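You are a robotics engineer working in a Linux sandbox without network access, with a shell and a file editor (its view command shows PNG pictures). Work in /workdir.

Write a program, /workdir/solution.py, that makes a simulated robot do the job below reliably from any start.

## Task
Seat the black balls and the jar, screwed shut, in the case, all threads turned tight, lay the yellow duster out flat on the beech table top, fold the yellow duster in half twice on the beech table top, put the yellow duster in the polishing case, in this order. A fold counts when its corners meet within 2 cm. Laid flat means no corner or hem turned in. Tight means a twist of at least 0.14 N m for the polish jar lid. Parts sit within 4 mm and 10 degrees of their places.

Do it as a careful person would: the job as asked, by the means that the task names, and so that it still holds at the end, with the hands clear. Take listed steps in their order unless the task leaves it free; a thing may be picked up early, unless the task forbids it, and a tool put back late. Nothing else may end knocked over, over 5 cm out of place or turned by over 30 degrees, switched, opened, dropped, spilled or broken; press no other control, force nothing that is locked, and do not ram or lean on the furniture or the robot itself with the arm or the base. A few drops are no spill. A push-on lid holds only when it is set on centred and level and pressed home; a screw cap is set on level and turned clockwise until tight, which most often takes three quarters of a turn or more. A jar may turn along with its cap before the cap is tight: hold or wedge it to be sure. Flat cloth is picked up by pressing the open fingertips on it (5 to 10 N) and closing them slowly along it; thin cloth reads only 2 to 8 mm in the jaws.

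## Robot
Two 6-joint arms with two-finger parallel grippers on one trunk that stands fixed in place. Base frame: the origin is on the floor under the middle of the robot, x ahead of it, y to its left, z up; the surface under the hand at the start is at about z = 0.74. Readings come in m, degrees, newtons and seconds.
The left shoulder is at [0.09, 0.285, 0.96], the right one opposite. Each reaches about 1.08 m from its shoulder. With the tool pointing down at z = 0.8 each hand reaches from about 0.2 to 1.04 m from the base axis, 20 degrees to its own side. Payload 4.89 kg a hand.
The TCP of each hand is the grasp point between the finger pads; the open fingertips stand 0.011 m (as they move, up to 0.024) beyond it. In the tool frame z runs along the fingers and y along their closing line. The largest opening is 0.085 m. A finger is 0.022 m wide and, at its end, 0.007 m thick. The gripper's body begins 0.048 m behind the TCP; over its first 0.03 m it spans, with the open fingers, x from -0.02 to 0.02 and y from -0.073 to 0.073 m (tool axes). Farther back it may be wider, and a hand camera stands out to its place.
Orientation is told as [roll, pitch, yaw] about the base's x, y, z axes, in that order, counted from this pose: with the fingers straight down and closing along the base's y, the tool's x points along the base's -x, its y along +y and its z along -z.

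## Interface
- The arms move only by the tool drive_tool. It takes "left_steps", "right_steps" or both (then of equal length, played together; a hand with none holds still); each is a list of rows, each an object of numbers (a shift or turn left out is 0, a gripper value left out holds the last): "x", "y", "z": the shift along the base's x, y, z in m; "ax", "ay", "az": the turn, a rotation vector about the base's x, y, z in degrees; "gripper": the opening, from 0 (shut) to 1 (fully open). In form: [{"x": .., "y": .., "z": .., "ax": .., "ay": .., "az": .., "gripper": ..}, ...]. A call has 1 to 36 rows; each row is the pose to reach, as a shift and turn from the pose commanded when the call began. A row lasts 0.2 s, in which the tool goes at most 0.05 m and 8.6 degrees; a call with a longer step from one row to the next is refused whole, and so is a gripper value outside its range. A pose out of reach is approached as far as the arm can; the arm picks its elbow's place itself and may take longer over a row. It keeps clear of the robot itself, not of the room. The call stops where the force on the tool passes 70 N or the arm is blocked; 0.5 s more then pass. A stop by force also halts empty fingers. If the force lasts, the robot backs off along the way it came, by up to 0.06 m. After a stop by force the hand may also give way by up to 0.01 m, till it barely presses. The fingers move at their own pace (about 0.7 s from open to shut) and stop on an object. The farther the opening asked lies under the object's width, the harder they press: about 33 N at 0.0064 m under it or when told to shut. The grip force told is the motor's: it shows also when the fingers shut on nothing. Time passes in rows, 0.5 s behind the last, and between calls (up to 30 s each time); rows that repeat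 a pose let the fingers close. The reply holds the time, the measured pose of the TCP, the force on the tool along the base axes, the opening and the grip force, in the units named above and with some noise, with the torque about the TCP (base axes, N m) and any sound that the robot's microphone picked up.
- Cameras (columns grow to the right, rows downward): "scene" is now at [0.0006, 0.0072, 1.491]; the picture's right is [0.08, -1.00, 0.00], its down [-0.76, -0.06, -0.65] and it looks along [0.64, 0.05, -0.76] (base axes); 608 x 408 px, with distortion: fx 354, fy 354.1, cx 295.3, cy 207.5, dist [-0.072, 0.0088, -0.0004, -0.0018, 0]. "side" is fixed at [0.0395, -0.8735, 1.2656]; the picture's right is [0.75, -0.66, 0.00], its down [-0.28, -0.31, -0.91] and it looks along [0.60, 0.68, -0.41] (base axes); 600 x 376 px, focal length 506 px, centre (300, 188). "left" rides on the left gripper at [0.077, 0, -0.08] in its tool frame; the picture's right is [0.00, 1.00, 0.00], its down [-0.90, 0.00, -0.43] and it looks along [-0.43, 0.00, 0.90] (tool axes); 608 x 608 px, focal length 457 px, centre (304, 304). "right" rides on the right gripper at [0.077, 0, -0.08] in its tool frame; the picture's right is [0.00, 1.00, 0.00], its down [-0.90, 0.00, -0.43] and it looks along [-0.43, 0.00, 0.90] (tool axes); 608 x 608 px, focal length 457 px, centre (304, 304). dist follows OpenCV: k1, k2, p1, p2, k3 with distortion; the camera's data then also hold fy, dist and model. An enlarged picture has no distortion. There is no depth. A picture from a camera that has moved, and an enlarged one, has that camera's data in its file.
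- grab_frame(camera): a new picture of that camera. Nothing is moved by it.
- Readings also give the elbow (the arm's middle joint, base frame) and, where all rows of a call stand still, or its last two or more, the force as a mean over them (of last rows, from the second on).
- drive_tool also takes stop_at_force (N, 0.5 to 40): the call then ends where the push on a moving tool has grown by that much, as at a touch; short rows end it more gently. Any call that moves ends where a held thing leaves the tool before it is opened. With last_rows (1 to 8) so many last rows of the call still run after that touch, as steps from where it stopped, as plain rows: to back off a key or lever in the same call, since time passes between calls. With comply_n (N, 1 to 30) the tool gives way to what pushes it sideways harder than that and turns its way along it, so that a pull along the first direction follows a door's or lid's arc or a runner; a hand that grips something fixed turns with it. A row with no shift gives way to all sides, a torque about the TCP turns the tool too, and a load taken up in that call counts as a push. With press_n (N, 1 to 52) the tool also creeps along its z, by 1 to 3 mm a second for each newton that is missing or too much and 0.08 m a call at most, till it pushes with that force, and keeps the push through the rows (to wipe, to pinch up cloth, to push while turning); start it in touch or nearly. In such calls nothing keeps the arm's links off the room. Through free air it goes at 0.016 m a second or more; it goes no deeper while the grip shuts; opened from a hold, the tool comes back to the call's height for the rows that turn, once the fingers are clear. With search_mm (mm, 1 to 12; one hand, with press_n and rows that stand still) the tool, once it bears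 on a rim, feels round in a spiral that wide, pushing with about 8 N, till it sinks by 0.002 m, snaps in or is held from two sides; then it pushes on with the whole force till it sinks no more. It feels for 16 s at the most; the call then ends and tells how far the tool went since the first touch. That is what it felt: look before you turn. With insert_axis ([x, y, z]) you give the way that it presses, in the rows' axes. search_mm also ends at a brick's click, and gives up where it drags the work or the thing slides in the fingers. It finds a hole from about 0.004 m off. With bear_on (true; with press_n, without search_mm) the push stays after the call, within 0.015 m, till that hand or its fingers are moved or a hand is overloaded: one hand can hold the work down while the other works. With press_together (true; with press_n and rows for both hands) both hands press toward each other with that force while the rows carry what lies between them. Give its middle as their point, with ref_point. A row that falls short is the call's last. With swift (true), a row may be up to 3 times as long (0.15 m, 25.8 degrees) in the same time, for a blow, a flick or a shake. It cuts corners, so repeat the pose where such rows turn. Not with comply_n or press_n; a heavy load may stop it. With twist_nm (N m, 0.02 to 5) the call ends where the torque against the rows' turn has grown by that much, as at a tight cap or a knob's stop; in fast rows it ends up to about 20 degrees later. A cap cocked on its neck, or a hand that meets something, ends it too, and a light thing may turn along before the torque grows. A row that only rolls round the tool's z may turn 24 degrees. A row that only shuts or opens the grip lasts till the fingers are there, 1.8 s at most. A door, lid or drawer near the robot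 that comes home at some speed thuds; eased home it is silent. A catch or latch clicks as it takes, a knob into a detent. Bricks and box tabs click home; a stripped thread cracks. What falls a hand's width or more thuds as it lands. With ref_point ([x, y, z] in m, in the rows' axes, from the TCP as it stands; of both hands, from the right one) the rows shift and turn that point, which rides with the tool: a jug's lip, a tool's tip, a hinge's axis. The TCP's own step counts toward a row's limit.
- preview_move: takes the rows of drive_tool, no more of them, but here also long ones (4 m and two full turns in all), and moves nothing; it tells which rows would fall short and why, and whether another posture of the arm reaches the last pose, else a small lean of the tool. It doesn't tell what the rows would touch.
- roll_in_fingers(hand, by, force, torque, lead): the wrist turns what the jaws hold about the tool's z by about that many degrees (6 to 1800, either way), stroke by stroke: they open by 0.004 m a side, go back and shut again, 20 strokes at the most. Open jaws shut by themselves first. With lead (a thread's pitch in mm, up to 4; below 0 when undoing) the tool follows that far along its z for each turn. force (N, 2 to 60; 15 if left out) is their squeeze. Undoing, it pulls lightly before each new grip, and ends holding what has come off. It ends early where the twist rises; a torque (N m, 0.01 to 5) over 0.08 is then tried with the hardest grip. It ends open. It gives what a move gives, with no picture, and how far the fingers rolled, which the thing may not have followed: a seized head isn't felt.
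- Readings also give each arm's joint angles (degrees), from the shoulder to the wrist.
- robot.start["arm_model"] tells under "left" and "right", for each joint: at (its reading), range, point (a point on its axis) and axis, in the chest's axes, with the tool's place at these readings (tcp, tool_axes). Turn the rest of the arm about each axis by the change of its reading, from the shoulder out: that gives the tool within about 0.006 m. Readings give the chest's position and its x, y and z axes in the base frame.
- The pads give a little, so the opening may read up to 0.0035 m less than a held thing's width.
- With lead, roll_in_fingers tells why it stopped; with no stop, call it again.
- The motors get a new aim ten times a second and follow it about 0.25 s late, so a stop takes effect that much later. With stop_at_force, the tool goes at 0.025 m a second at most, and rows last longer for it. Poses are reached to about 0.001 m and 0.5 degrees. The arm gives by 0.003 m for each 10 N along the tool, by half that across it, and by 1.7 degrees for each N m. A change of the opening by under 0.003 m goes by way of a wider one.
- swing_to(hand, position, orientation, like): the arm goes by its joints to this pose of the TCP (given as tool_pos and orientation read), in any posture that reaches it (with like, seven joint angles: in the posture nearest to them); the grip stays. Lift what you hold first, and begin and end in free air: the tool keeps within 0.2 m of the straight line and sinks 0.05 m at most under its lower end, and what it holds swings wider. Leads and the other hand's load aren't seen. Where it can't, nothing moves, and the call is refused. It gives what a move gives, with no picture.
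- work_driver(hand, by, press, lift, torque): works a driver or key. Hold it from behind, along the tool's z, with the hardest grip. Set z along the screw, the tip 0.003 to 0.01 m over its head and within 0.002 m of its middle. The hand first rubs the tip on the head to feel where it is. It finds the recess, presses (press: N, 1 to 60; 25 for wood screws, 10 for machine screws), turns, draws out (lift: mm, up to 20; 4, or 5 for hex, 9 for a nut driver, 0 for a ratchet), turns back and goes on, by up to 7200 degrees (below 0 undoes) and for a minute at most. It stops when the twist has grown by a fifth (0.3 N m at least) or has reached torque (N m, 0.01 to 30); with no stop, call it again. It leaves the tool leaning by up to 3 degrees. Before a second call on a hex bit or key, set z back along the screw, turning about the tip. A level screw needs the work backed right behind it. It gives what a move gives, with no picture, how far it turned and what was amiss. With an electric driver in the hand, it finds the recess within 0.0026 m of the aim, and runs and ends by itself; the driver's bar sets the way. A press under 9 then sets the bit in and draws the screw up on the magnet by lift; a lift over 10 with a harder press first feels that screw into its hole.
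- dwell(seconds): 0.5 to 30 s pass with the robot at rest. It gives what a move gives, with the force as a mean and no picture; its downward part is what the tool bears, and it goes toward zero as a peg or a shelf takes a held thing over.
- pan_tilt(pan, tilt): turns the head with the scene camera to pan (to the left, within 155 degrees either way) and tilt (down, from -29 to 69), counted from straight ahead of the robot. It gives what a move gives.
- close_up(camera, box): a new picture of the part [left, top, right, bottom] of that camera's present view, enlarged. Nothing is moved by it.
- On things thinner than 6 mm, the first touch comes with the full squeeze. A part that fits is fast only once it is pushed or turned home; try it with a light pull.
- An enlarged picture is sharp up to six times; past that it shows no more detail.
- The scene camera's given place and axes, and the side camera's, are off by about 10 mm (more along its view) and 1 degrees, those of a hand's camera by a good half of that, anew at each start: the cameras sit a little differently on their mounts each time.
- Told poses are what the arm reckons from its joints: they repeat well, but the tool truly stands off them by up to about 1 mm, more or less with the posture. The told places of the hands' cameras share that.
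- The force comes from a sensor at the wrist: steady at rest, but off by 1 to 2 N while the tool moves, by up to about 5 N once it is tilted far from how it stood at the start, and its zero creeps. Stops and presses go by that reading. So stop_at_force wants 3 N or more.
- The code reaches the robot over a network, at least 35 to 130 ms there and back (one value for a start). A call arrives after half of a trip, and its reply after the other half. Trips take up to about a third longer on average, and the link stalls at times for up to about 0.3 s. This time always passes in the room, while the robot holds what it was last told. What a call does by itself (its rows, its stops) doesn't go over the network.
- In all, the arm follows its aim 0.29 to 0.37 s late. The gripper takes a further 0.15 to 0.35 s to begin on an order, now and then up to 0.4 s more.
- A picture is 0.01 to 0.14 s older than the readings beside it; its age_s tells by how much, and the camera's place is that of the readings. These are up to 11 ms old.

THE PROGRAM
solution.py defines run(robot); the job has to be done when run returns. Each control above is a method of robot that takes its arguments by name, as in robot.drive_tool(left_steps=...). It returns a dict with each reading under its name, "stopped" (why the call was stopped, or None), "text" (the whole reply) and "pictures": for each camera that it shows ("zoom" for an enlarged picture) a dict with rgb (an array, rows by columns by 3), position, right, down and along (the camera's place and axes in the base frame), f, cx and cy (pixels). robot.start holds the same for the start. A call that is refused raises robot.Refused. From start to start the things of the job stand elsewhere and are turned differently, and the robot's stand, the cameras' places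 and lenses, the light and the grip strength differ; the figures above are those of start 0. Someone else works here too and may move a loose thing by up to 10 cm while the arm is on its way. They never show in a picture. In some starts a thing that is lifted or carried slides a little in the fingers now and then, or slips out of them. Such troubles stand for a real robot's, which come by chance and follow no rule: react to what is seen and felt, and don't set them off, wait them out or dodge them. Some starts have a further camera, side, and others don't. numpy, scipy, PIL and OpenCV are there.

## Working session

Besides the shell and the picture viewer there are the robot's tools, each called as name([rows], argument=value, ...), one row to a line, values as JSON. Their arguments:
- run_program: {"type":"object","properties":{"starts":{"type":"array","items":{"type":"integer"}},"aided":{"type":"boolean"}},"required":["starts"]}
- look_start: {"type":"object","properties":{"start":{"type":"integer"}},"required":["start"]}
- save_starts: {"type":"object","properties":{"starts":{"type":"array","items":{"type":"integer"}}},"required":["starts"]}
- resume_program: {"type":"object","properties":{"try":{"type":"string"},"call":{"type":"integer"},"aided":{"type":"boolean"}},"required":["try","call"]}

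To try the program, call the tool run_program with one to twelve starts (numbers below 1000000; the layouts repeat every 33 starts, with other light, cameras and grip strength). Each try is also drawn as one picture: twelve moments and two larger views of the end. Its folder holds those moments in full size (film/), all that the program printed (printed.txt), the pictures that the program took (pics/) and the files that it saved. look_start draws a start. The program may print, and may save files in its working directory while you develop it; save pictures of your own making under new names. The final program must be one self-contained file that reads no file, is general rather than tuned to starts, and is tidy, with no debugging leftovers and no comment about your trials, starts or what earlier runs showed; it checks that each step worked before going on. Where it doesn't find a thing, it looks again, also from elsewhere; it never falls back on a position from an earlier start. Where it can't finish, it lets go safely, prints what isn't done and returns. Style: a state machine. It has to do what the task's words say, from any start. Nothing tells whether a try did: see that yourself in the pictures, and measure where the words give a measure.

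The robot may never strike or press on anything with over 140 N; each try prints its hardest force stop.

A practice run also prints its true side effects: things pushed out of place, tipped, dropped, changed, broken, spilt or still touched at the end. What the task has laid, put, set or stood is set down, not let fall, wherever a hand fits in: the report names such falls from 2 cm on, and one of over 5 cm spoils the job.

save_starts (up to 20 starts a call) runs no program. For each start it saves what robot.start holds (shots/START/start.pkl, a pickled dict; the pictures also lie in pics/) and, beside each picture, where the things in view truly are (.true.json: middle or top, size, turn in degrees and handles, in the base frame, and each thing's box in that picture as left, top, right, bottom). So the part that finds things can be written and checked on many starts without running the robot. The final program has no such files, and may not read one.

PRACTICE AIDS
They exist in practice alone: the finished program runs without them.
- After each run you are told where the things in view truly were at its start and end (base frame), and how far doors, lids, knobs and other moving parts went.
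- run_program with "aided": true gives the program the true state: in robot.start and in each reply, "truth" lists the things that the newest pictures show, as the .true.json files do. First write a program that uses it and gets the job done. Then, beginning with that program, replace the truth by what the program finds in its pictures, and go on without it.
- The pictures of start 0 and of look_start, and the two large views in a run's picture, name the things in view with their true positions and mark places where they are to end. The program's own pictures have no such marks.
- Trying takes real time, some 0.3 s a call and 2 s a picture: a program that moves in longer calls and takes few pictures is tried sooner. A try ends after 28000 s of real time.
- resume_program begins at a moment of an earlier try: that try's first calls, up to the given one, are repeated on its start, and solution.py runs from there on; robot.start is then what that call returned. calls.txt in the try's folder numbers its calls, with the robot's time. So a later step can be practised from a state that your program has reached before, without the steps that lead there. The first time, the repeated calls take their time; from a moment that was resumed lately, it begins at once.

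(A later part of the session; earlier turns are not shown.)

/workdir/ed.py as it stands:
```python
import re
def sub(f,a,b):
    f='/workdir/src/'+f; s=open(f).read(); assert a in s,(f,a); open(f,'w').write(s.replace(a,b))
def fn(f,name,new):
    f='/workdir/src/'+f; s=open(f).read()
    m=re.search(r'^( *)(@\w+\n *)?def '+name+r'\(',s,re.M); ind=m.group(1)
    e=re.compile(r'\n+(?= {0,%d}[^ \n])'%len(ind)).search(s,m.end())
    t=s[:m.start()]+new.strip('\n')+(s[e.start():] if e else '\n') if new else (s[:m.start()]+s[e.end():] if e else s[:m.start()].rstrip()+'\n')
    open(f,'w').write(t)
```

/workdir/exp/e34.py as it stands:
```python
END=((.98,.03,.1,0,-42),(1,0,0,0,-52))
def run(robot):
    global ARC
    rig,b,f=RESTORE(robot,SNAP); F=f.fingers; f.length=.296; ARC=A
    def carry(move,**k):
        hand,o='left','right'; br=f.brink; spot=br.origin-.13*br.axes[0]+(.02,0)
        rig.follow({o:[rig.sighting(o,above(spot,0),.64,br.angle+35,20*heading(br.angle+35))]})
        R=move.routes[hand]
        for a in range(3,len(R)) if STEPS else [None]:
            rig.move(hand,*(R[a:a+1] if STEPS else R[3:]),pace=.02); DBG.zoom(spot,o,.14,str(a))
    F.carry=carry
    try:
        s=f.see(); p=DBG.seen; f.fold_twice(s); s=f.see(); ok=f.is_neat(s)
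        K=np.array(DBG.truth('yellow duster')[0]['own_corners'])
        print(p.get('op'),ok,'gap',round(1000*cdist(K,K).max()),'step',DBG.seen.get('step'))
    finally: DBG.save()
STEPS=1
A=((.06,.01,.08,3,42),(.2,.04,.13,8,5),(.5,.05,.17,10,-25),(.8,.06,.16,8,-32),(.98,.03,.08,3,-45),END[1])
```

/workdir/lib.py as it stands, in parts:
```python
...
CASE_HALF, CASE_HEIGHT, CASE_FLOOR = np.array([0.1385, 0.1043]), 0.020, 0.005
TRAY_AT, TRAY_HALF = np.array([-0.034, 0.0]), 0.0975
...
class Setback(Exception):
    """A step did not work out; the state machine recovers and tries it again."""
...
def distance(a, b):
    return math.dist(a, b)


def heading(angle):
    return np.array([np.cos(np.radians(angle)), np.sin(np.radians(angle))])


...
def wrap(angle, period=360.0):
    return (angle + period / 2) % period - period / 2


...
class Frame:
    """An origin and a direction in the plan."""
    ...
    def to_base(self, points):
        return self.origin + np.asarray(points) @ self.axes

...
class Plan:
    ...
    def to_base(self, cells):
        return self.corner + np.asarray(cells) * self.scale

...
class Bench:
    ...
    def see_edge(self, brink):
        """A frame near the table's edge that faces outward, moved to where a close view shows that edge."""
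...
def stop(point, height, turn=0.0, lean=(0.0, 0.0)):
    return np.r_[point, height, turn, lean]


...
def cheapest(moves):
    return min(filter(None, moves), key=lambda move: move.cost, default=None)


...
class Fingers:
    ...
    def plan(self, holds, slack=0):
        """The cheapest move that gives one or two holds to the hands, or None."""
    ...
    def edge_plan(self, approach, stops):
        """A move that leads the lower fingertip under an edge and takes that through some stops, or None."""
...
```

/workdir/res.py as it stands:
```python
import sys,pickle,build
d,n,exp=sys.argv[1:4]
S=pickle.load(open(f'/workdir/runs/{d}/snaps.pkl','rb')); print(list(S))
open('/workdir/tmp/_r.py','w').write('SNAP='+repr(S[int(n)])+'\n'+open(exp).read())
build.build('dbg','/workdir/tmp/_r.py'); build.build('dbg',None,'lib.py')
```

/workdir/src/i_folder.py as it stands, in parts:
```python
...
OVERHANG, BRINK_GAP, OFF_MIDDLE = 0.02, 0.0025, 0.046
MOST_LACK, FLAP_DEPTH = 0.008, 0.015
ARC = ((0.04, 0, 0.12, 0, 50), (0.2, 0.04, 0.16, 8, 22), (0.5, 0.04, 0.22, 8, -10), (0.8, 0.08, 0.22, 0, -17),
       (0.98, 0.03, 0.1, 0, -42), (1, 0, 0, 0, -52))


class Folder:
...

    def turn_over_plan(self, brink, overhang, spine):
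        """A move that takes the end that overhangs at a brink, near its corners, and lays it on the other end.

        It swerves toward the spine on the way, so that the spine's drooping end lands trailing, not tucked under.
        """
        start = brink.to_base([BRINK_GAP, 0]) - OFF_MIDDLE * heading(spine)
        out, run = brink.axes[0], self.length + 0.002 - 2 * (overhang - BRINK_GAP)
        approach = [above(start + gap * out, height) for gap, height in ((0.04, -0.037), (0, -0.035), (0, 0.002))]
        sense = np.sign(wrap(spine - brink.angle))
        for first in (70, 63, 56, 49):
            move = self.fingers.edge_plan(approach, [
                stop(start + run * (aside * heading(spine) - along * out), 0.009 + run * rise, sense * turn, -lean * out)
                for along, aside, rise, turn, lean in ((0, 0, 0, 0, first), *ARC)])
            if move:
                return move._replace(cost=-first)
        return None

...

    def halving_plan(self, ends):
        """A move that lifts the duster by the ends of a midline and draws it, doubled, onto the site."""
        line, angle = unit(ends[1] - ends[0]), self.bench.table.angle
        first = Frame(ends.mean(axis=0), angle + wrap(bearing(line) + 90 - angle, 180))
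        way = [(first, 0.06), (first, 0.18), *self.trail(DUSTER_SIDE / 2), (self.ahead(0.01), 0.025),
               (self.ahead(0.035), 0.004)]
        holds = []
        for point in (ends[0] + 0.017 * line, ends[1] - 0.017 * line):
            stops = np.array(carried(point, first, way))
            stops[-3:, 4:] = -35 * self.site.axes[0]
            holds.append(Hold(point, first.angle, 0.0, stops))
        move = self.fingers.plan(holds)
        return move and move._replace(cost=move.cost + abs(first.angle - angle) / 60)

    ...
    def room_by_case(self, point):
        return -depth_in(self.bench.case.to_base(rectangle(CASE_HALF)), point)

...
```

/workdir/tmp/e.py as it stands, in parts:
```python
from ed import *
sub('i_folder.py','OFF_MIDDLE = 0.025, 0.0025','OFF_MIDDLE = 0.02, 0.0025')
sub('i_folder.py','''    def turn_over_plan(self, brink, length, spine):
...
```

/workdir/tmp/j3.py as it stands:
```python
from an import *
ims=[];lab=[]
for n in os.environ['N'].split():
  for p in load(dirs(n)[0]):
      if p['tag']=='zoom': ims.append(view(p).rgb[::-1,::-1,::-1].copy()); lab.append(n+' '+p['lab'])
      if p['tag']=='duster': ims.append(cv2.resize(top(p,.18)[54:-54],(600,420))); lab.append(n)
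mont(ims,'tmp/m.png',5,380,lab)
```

View /workdir/tmp/m.png

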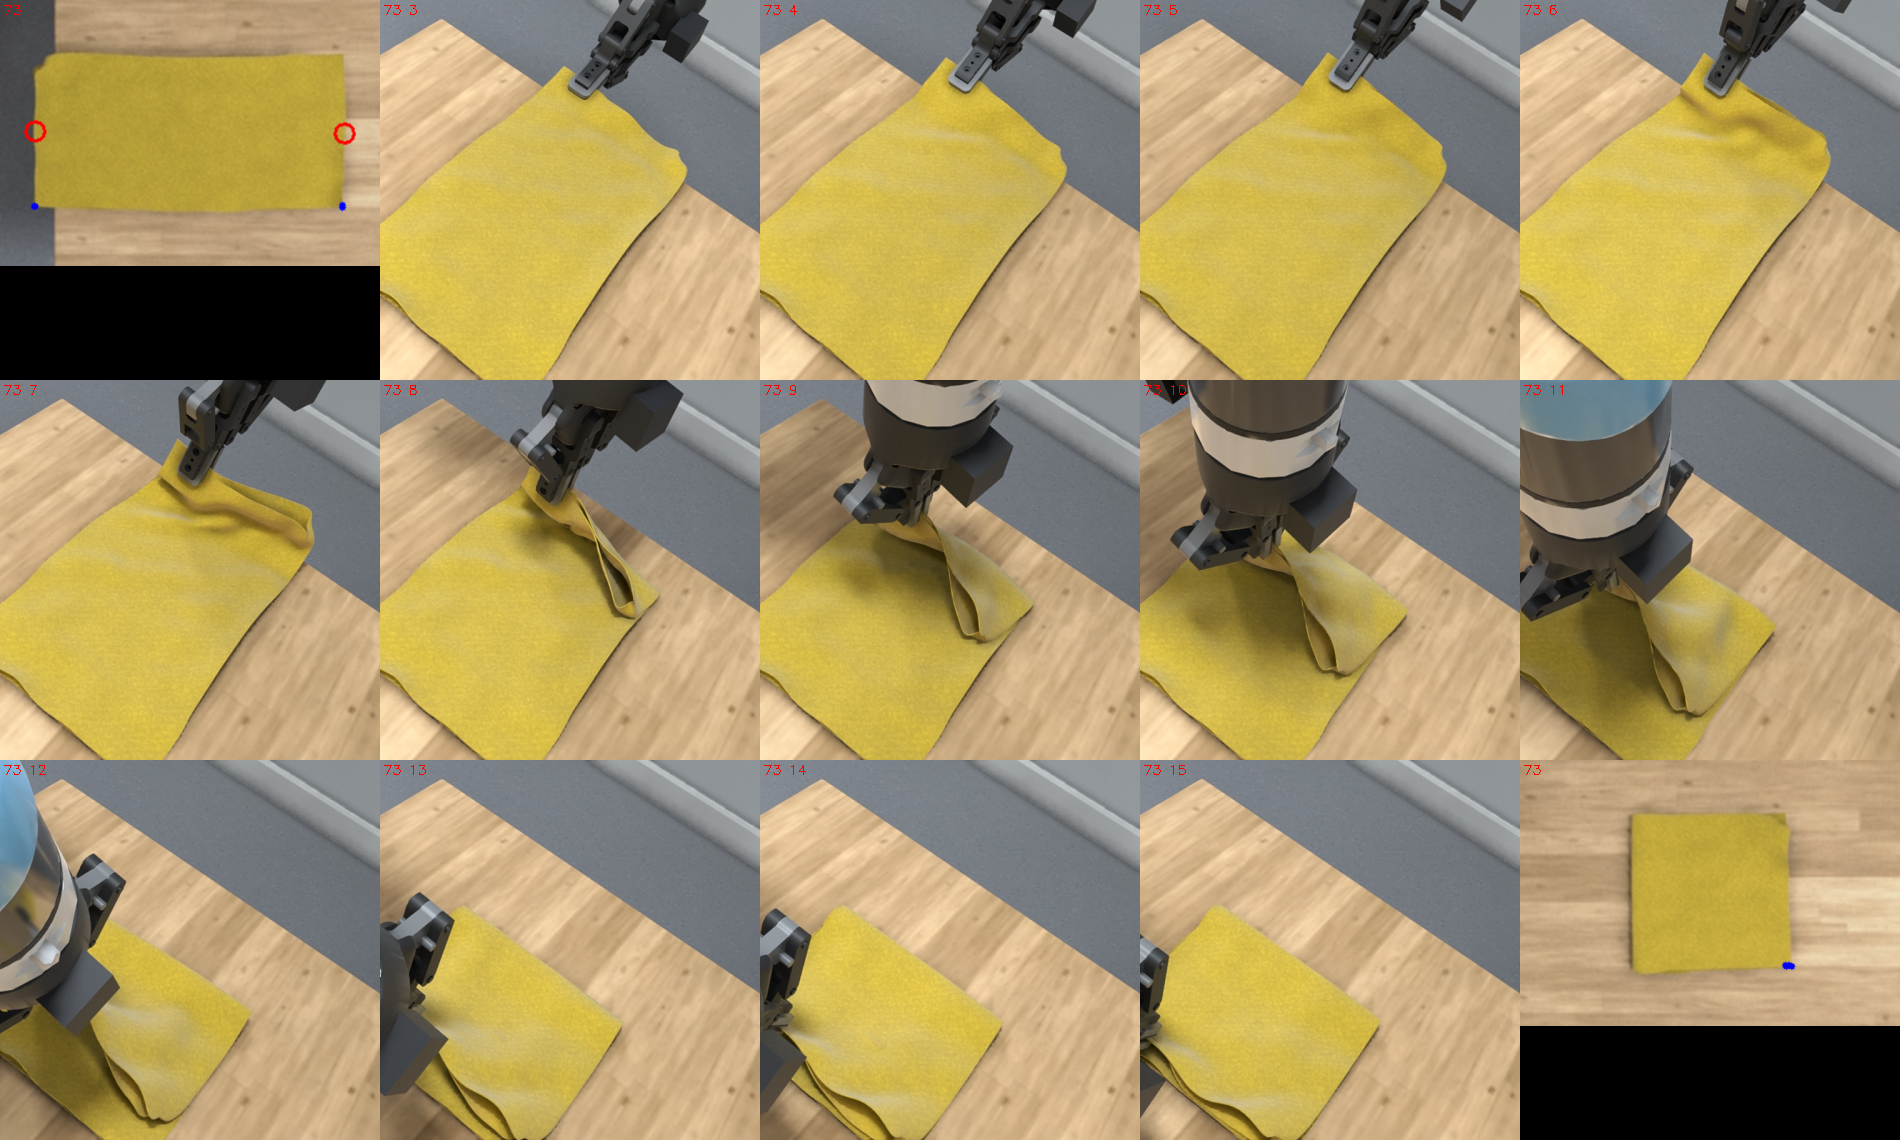

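```bash
cd /workdir && sed -i 's/^A=.*/A=((.06,.01,.07,3,42),(.2,.03,.11,6,0),(.45,.04,.11,3,-40),(.8,.05,.1,0,-46),(.98,.02,.06,0,-50),END[1])/' exp/e34.py && python3 res.py 069_start301 311 exp/e34.py >/dev/null
```

```text
(no output)
```

resume_program(try="069_start301", call=311, aided=true)

```text
start 301: the program ran to its end; ended at 717 s after 54 calls; force stops 0; side effects: none; picture: runs/074_start301/film.png
truly, at the start (base frame, m): polish jar middle [0.599, -0.414, 0.763], turned -132.0 degrees; black ball middle [0.524, -0.088, 0.746], turned 78.0 degrees; black ball middle [0.668, -0.42, 0.746], turned 67.0 degrees; polish jar lid middle [0.566, -0.218, 0.746], turned -69.0 degrees; yellow duster middle [0.774, 0.408, 0.76], its own corners [[0.772, 0.415, 0.741], [0.726, 0.313, 0.741], [0.751, 0.429, 0.785], [0.846, 0.536, 0.741]], 23% lying open; beech table top top [0.793, 0.08, 0.74], turned 90.0 degrees; polishing case top [0.729, -0.235, 0.745], turned -90.0 degrees; polishing case middle [0.763, -0.235, 0.75], turned -90.0 degrees; ball rest middle [0.567, -0.318, 0.744], turned 0.0 degrees
truly, at the end (base frame, m): polish jar middle [0.856, -0.235, 0.767], turned -91.0 degrees; black ball middle [0.856, -0.304, 0.762], turned 66.0 degrees; polish jar lid middle [0.856, -0.235, 0.788], turned -148.0 degrees; yellow duster middle [0.686, 0.472, 0.743], its own corners [[0.62, 0.404, 0.742], [0.618, 0.403, 0.741], [0.618, 0.399, 0.744], [0.619, 0.402, 0.743]], 27% lying open; beech table top top [0.793, 0.08, 0.74], turned 90.0 degrees; polishing case top [0.73, -0.235, 0.745], turned -90.0 degrees; ball rest middle [0.567, -0.318, 0.744], turned 0.0 degrees; light switch rocker middle [1.083, 0.55, 1.143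], turned to 7.0 degrees (shut -7.0, open 7.0)
truly, parts that move: light switch rocker turns from -7 (shut) to 7 (open) degrees: 7 at the start, 7 to 7 on the way, 7 at the end
fold2 True gap 6 step 0.007827856543991126
```

```bash
cd /workdir && N=74 python3 - < tmp/j3.py
```

```text
(no output)
```

View /workdir/tmp/m.png

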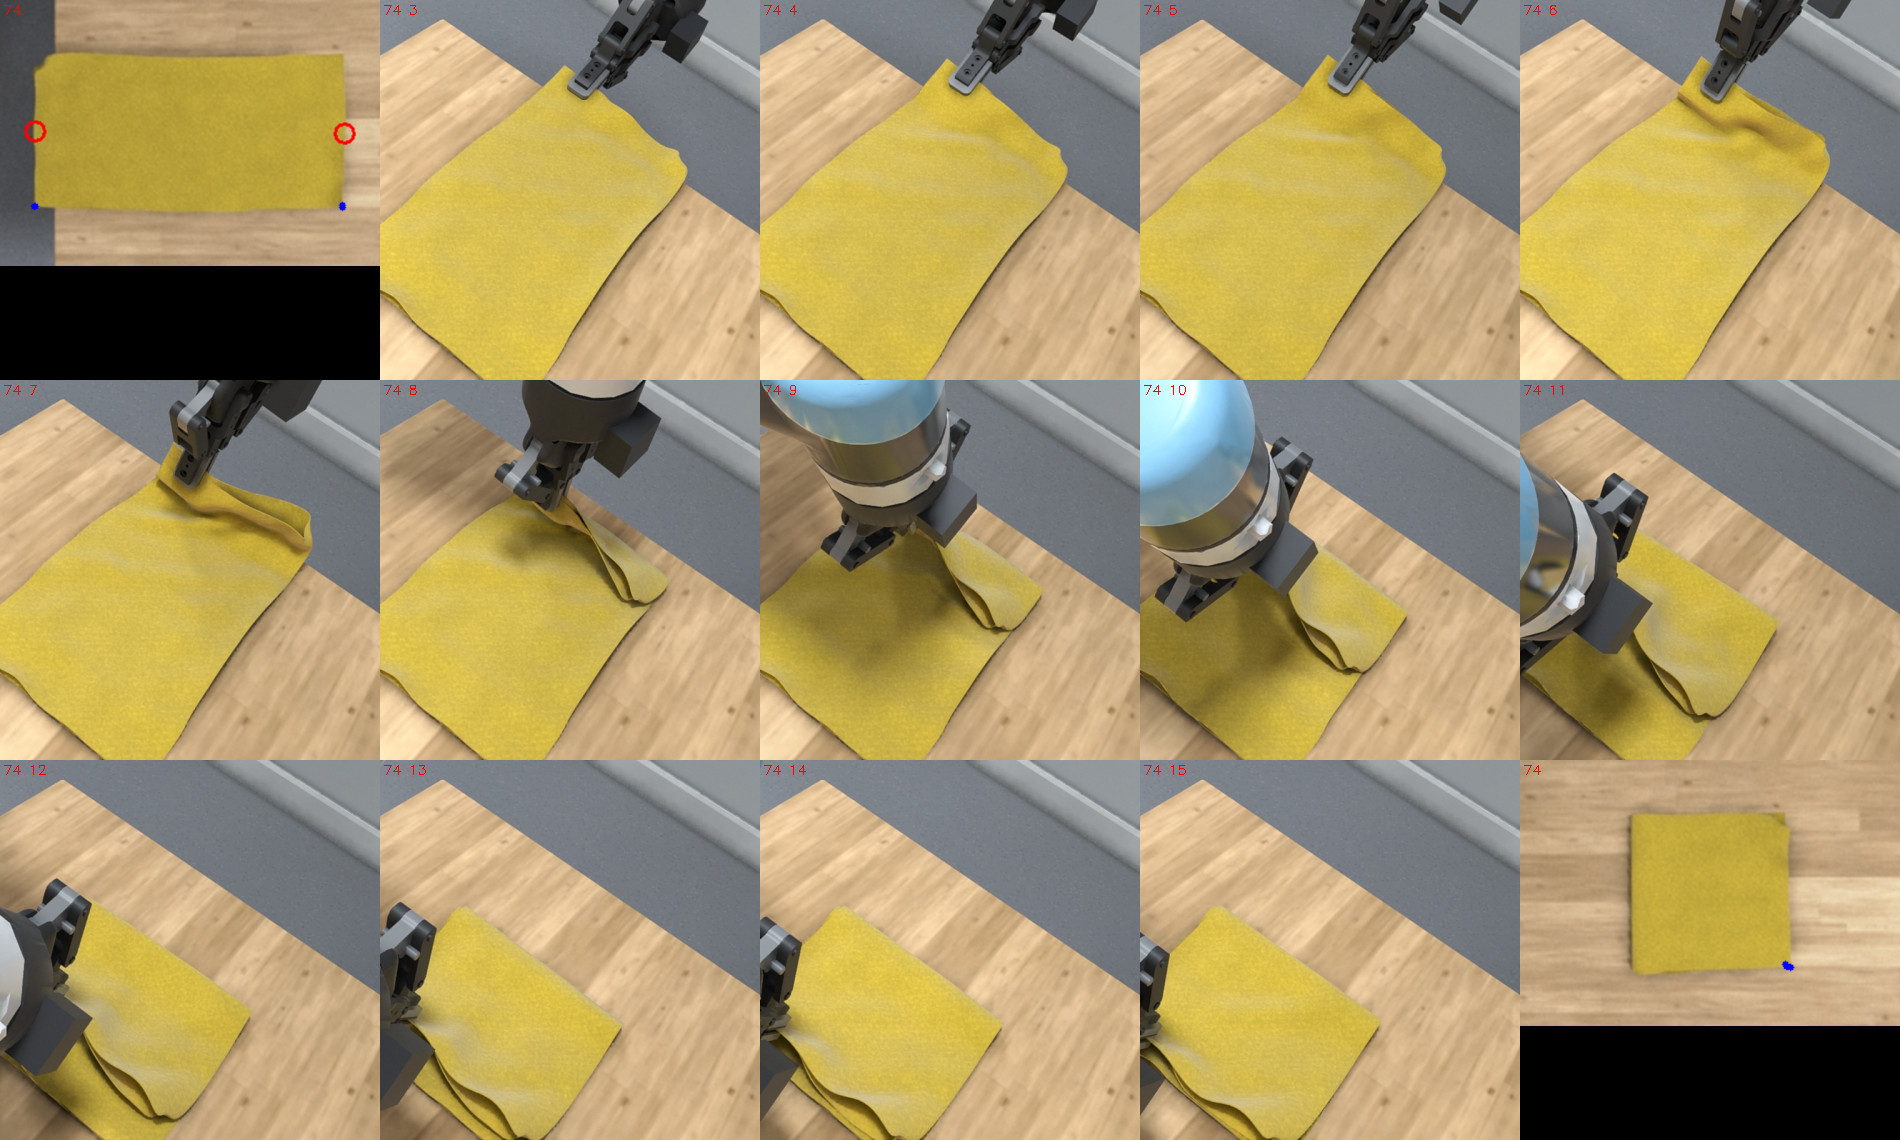

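```bash
cd /workdir && cat > tmp/x.py <<'E'
from ed import sub
sub('i_folder.py','''ARC = ((0.04, 0, 0.12, 0, 50), (0.2, 0.04, 0.16, 8, 22), (0.5, 0.04, 0.22, 8, -10), (0.8, 0.08, 0.22, 0, -17),
       (0.98, 0.03, 0.1, 0, -42), (1, 0, 0, 0, -52))
''','')
sub('i_folder.py','''        sense = np.sign(wrap(spine - brink.angle))
''','')
sub('i_folder.py','''            move = self.fingers.edge_plan(approach, [
                stop(start + run * (aside * heading(spine) - along * out), 0.009 + run * rise, sense * turn, -lean * out)
                for along, aside, rise, turn, lean in ((0, 0, 0, 0, first), *ARC)])
''','''            arc = ((0, 0, 0, first), (0.06, 0.01, 0.07, 40), (0.2, 0.03, 0.105, -3), (0.43, 0.04, 0.105, -40),
                   (0.8, 0.04, 0.09, -46), (0.98, 0.015, 0.055, -50), (1, 0, 0, -52))
            move = self.fingers.edge_plan(approach, [
                stop(start + run * (aside * heading(spine) - along * out), 0.009 + run * rise, lean=-lean * out)
                for along, aside, rise, lean in arc])
''')
sub('i_folder.py',"It swerves toward the spine on the way, so that the spine's drooping end lands trailing, not tucked under.","It keeps low, turns over early and gives way toward the spine, so that the spine's loose end rolls along flat.")
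E
python3 - < tmp/x.py; for f in e22 e23 e25; do echo == $f; head -30 exp/$f.py | cut -c1-220; done; grep -n -A22 "def stow" old/src_2330/i_folder.py | head -50; ls *.md notes* 2>/dev/null
```

```text
== e22
def iron(F,corner,inward,reach,span,tip,least,force=8):
    rig=F.rig; start=corner+(reach+span/2)*inward; end=corner+(tip+span/2)*inward
    move=F.plan([Hold(start,bearing(-inward),0.0,[stop(corner,.0)])],slack=0)
    (h,route),=move.routes.items()
    F.land(move,span,3); out=-inward; p=raised(rig.pose(h),.0025)
    rig.follow({h:[p,p,shifted(p,end-start)]},pace=.006); DBG.pic(h,'laid')
    F.press([h],force)
    F.rub({h:out*(least-span)/2},(span,least),force); DBG.pic(h,'laid')
    F.rub({h:out*((span-least)/2+.004)},(least,span+.004),force)
    F.withdraw([h]); DBG.pic(h,'laid')
def run(robot):
    rig,b,f=RESTORE(robot,SNAP); F=f.fingers
    try:
        sh=f.see(); K=np.array(DBG.truth('yellow duster')[0]['own_corners']); C=sh.corners()
        for k,v in zip(K[np.argsort(-K[:,2])],[(.036,.009,.014),(.045,.009,.02),(.03,.009,.012)]):
            c=C[cdist([k[:2]],C).argmin()]; DBG.log('NOTE',k,c)
            iron(F,c,unit(sh.centre-c),.045,*v)
        f.see()
    finally: DBG.save()
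== e23
def run(robot):
    rig,b,f=RESTORE(robot,SNAP); F=f.fingers; f.site=f.choose_site()
    try:
        sh=f.see(); C=sh.corners(); T=sorted(sorted(sh.tips(),key=lambda t:-t.merit)[:4],key=lambda t:t.point[1])
        T=sorted(sorted(sh.tips(),key=lambda t:-t.merit)[:4],key=lambda t:-t.point[0])
        f.lay_out(T[:2]); sh=f.see(); f.fold_once(sh)
        while f.folds==1: f.fold_twice(f.see())
        for i in range(3):
            sh=f.see()
            if f.is_stowed(sh): break
            f.stow(sh)
        else: f.see()
    finally: DBG.save()
== e25
V=2
def run(robot):
    rig,b,f=RESTORE(robot,SNAP); F=f.fingers
    try:
        sh=f.see(); f.spine=-90
        tray, away = b.case.to_base(TRAY_AT), f.away()
        box, half = box_around(sh.outline, f.spine); inward=-box.axes[0]
        edge = max(midpoints(sh.corners()), key=box.axes[0].dot)
        d,W=(0.016,0.05) if V==1 else (0.024,0.034)
        p=edge+d*inward
        stops=[stop(p-0.015*inward,0.05)]+[stop(tray+a*away,h) for a,h in((0.05,0.05),(0.02+d-half[0],0.03),(d-half[0]-0.005,0.015))]
        move=F.plan([Hold(p,bearing(inward)+90,0,stops)] if V==1 else [Hold(p-W*inward,bearing(inward),W,[shifted(s,-W*inward) for s in stops])])
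        (h,R),=move.routes.items(); Z=lambda l:DBG.zoom(rig.pose(h)[:2]+(0,.04),half=.13,lab=l)
        if V==2: move=move._replace(routes={h:[shifted(q,np.r_[0,0,0,0,7*inward]) for q in R]}); R=move.routes[h]
        F.pinch(move,W,0.01); Z('p'); DBG.pic(h,'pinched')
        F.carry(move,last=7,pace=.015); Z('rim'); F.carry(move,first=7,pace=.015); Z('end')
        if V==1: F.press([h],4); F.rub({h:np.zeros(2)},(0.004,W+.004),4); F.withdraw([h])
        else: F.brush_off([h],tray,0.035)
        f.place=tray; f.see()
    finally: DBG.save()
283:    def stow(self, shape):
284-        """Slides the folded duster up to the case, pinches its spine and draws it low over the rim into the tray."""
285-        tray, away = self.bench.case.to_base(TRAY_AT), self.away()
286-        box, half = box_around(shape.outline, self.spine)
287-        ready, inside = Frame(tray + 0.23 * away, bearing(-away)), self.room_by_case(shape.centre) < 0.04
288-        point, turn = max(midpoints(shape.corners()), key=box.axes[0].dot) - P["sd"] * box.axes[0], wrap(ready.angle - box.angle)
289-        end = tray - (half[0] - P["sd"]) * away
290-        stops = [stop(point + 0.01 * box.axes[0], P["sh"])] + [stop(tray + 0.05 * away, P["sh"], turn)] * (not inside)
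291-        stops += [stop(end + 0.02 * away, 0.028, turn), stop(end, 0.015, turn)]
292-        move = self.fingers.plan([Hold(point, box.angle + 90, 0.0, stops)])
293-        if not inside and (move is None or abs(turn) > 10 or distance(box.origin, ready.origin) > 0.02):
294-            self.slide(box, ready)
295-            return
296-        DBG.note(op="stow", picks=[point])  #DBG
297-        self.fingers.pinch(move, P["sw"], 0.01)
298-        self.fingers.carry(move, last=7, pace=0.015)
299-        self.fingers.carry(move, first=7, pace=0.015)
300-        self.place = tray
301-        self.fingers.unpinch(dict.fromkeys(move.routes, np.zeros(2)), P["sw"] + 0.012)
```

```bash
cd /workdir && cp -r src old/src_0850 && cat > tmp/x.py <<'E'
from ed import sub
import re
p='/workdir/src/i_folder.py'; t=open(p).read()
a=t.index('    def turn_over_plan'); b=t.index('    def halving_plan')
t=t[:a]+'''    def turn_over_plan(self, brink, overhang=OVERHANG):
        """A move that takes the end that overhangs at a brink, near its corners, and lays it on the other end.

        It keeps low, turns over early and gives way toward the spine, so that the spine's loose end rolls along flat.
        """
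        out, spine = brink.axes[0], brink.axes[1] * np.copysign(1, brink.axes[1] @ heading(self.spines[0]))
        start = brink.to_base([BRINK_GAP, 0]) - OFF_MIDDLE * spine
        run = self.length + 0.002 - 2 * (overhang - BRINK_GAP)
        arc = ((0.06, 0.01, 0.07, 40), (0.2, 0.03, 0.105, -3), (0.43, 0.04, 0.105, -40), (0.8, 0.04, 0.09, -46),
               (0.98, 0.015, 0.055, -50), (1, 0, 0, -52))
        return self.fingers.edge_plan(start, out, [
            stop(start + run * (aside * spine - along * out), CLAMP_HEIGHT + run * rise, lean=-lean * out)
            for along, aside, rise, lean in arc])

    def lift_in_plan(self, brink, overhang=CORNER_OVERHANG):
        """A move that takes the corners that overhang at a brink, hangs the duster from them and lays it in the tray."""
        case, start, moves = self.bench.case, Frame(brink.to_base([BRINK_GAP, 0]), brink.angle), []
        end = QUARTER_REACH - overhang + BRINK_GAP
        for corner in (135, -135, 45, -45):
            tray = Frame(case.to_base(TRAY_AT), brink.angle + wrap(case.angle + corner - brink.angle))
            way = ((start, -0.025, 0.07, 55), (start, -0.13, 0.22, 50), (tray, -0.075, 0.22, 50), (tray, -0.07, 0.18, 50),
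                   (tray, 0.0, 0.105, 52), (tray, end - 0.025, 0.04, 55), (tray, end, CASE_FLOOR + CLAMP_HEIGHT, 55))
            move = self.fingers.edge_plan(start.origin, start.axes[0], [
                stop(frame.to_base([along, 0]), height, frame.angle - start.angle, -lean * frame.axes[0])
                for frame, along, height, lean in way])
            moves.append(move and move._replace(cost=move.cost + (abs(tray.angle - start.angle) - abs(corner)) / 10))
        return cheapest(moves)

    def choose_brink(self, plan, facing):
        """The handiest place on the table's edge, facing outward, for which there is a plan; seen from close by."""
        bench, choices = self.bench, []
        for turn, along in itertools.product((90, 180, 270), np.arange(-0.5, 0.5, 0.02)):
            depth, width = bench.half[::-1] if turn % 180 else bench.half
            side = Frame(bench.table.origin, bench.table.angle + turn)
            brink = Frame(side.to_base([depth, along]), side.angle)
            if abs(along) < width - 0.1 and self.room_by_case(brink.to_base([-0.2, 0])) > 0.22:
                move = plan(brink)
                if move:
                    detour = distance(brink.origin, self.place) + abs(brink.axes[0] @ facing)
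                    choices.append((move.cost + 30 * detour, brink))
        if not choices:
            raise Setback("no edge of the table is in reach")
        return bench.see_edge(min(choices, key=lambda choice: choice[0])[1])

'''+t[b:]
open(p,'w').write(t)
E
grep -n "brink" src/i_folder.py | tail -12; grep -n "TWO_LAYERS\|BUNCH\|CASE_FLOOR" src/*.py
```

```text
259:            brink = Frame(side.to_base([depth, along]), side.angle)
260:            if abs(along) < width - 0.1 and self.room_by_case(brink.to_base([-0.2, 0])) > 0.22:
261:                spine = self.spines[0] + wrap(brink.angle + 90 - self.spines[0], 180)
262:                move = self.turn_over_plan(brink, OVERHANG, spine)
264:                    detour = distance(brink.origin, self.site.origin) + abs(brink.axes[0] @ self.site.axes[0])
265:                    choices.append((move.cost + 30 * detour, brink))
304:        brink = self.brink = self.brink or self.bench.see_edge(self.choose_brink())
305:        inner, outer = sorted(ends, key=brink.axes[0].dot)
306:        way, overhang = unit(outer - inner), brink.to_local(inner)[0] + self.length
309:        if move is None or abs(wrap(end.angle - brink.angle)) > 6 or abs(overhang - OVERHANG) > 0.004:
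310:            self.slide(Frame(end.to_base([-0.1, 0]), end.angle), Frame(brink.to_base([OVERHANG - 0.1, 0]), brink.angle))
315:            self.brink = Frame(brink.to_base([0.002, 0]), brink.angle)
src/a_core.py:40:CASE_HALF, CASE_HEIGHT, CASE_FLOOR = np.array([0.1385, 0.1043]), 0.020, 0.005
src/g_parts.py:37:                foot = CASE_FLOOR
src/g_parts.py:180:        self.carry(part, grasp, seat, np.r_[self.bench.case.to_base(TRAY_AT + (0.03, 0)), CASE_FLOOR + 0.015])
src/h_fingers.py:11:ONE_LAYER, TWO_LAYERS = 0.0013, 0.0018
src/i_folder.py:5:PINCH_DEPTH, BUNCH_DEPTH, BUNCH_WIDTH, BUNCH_FORCE = 0.015, 0.055, 0.08, 9
src/i_folder.py:317:        self.fingers.check_hold(move.routes, TWO_LAYERS if len(self.tried) < 3 else 0.0)
src/i_folder.py:358:        point, turn = apex - BUNCH_DEPTH * packet.axes[0], wrap(tray.angle - packet.angle)
src/i_folder.py:370:            self.fingers.pinch(move, BUNCH_WIDTH, CASE_HEIGHT / 2, BUNCH_FORCE)
src/i_folder.py:376:            self.fingers.unpinch(move, BUNCH_WIDTH)
```

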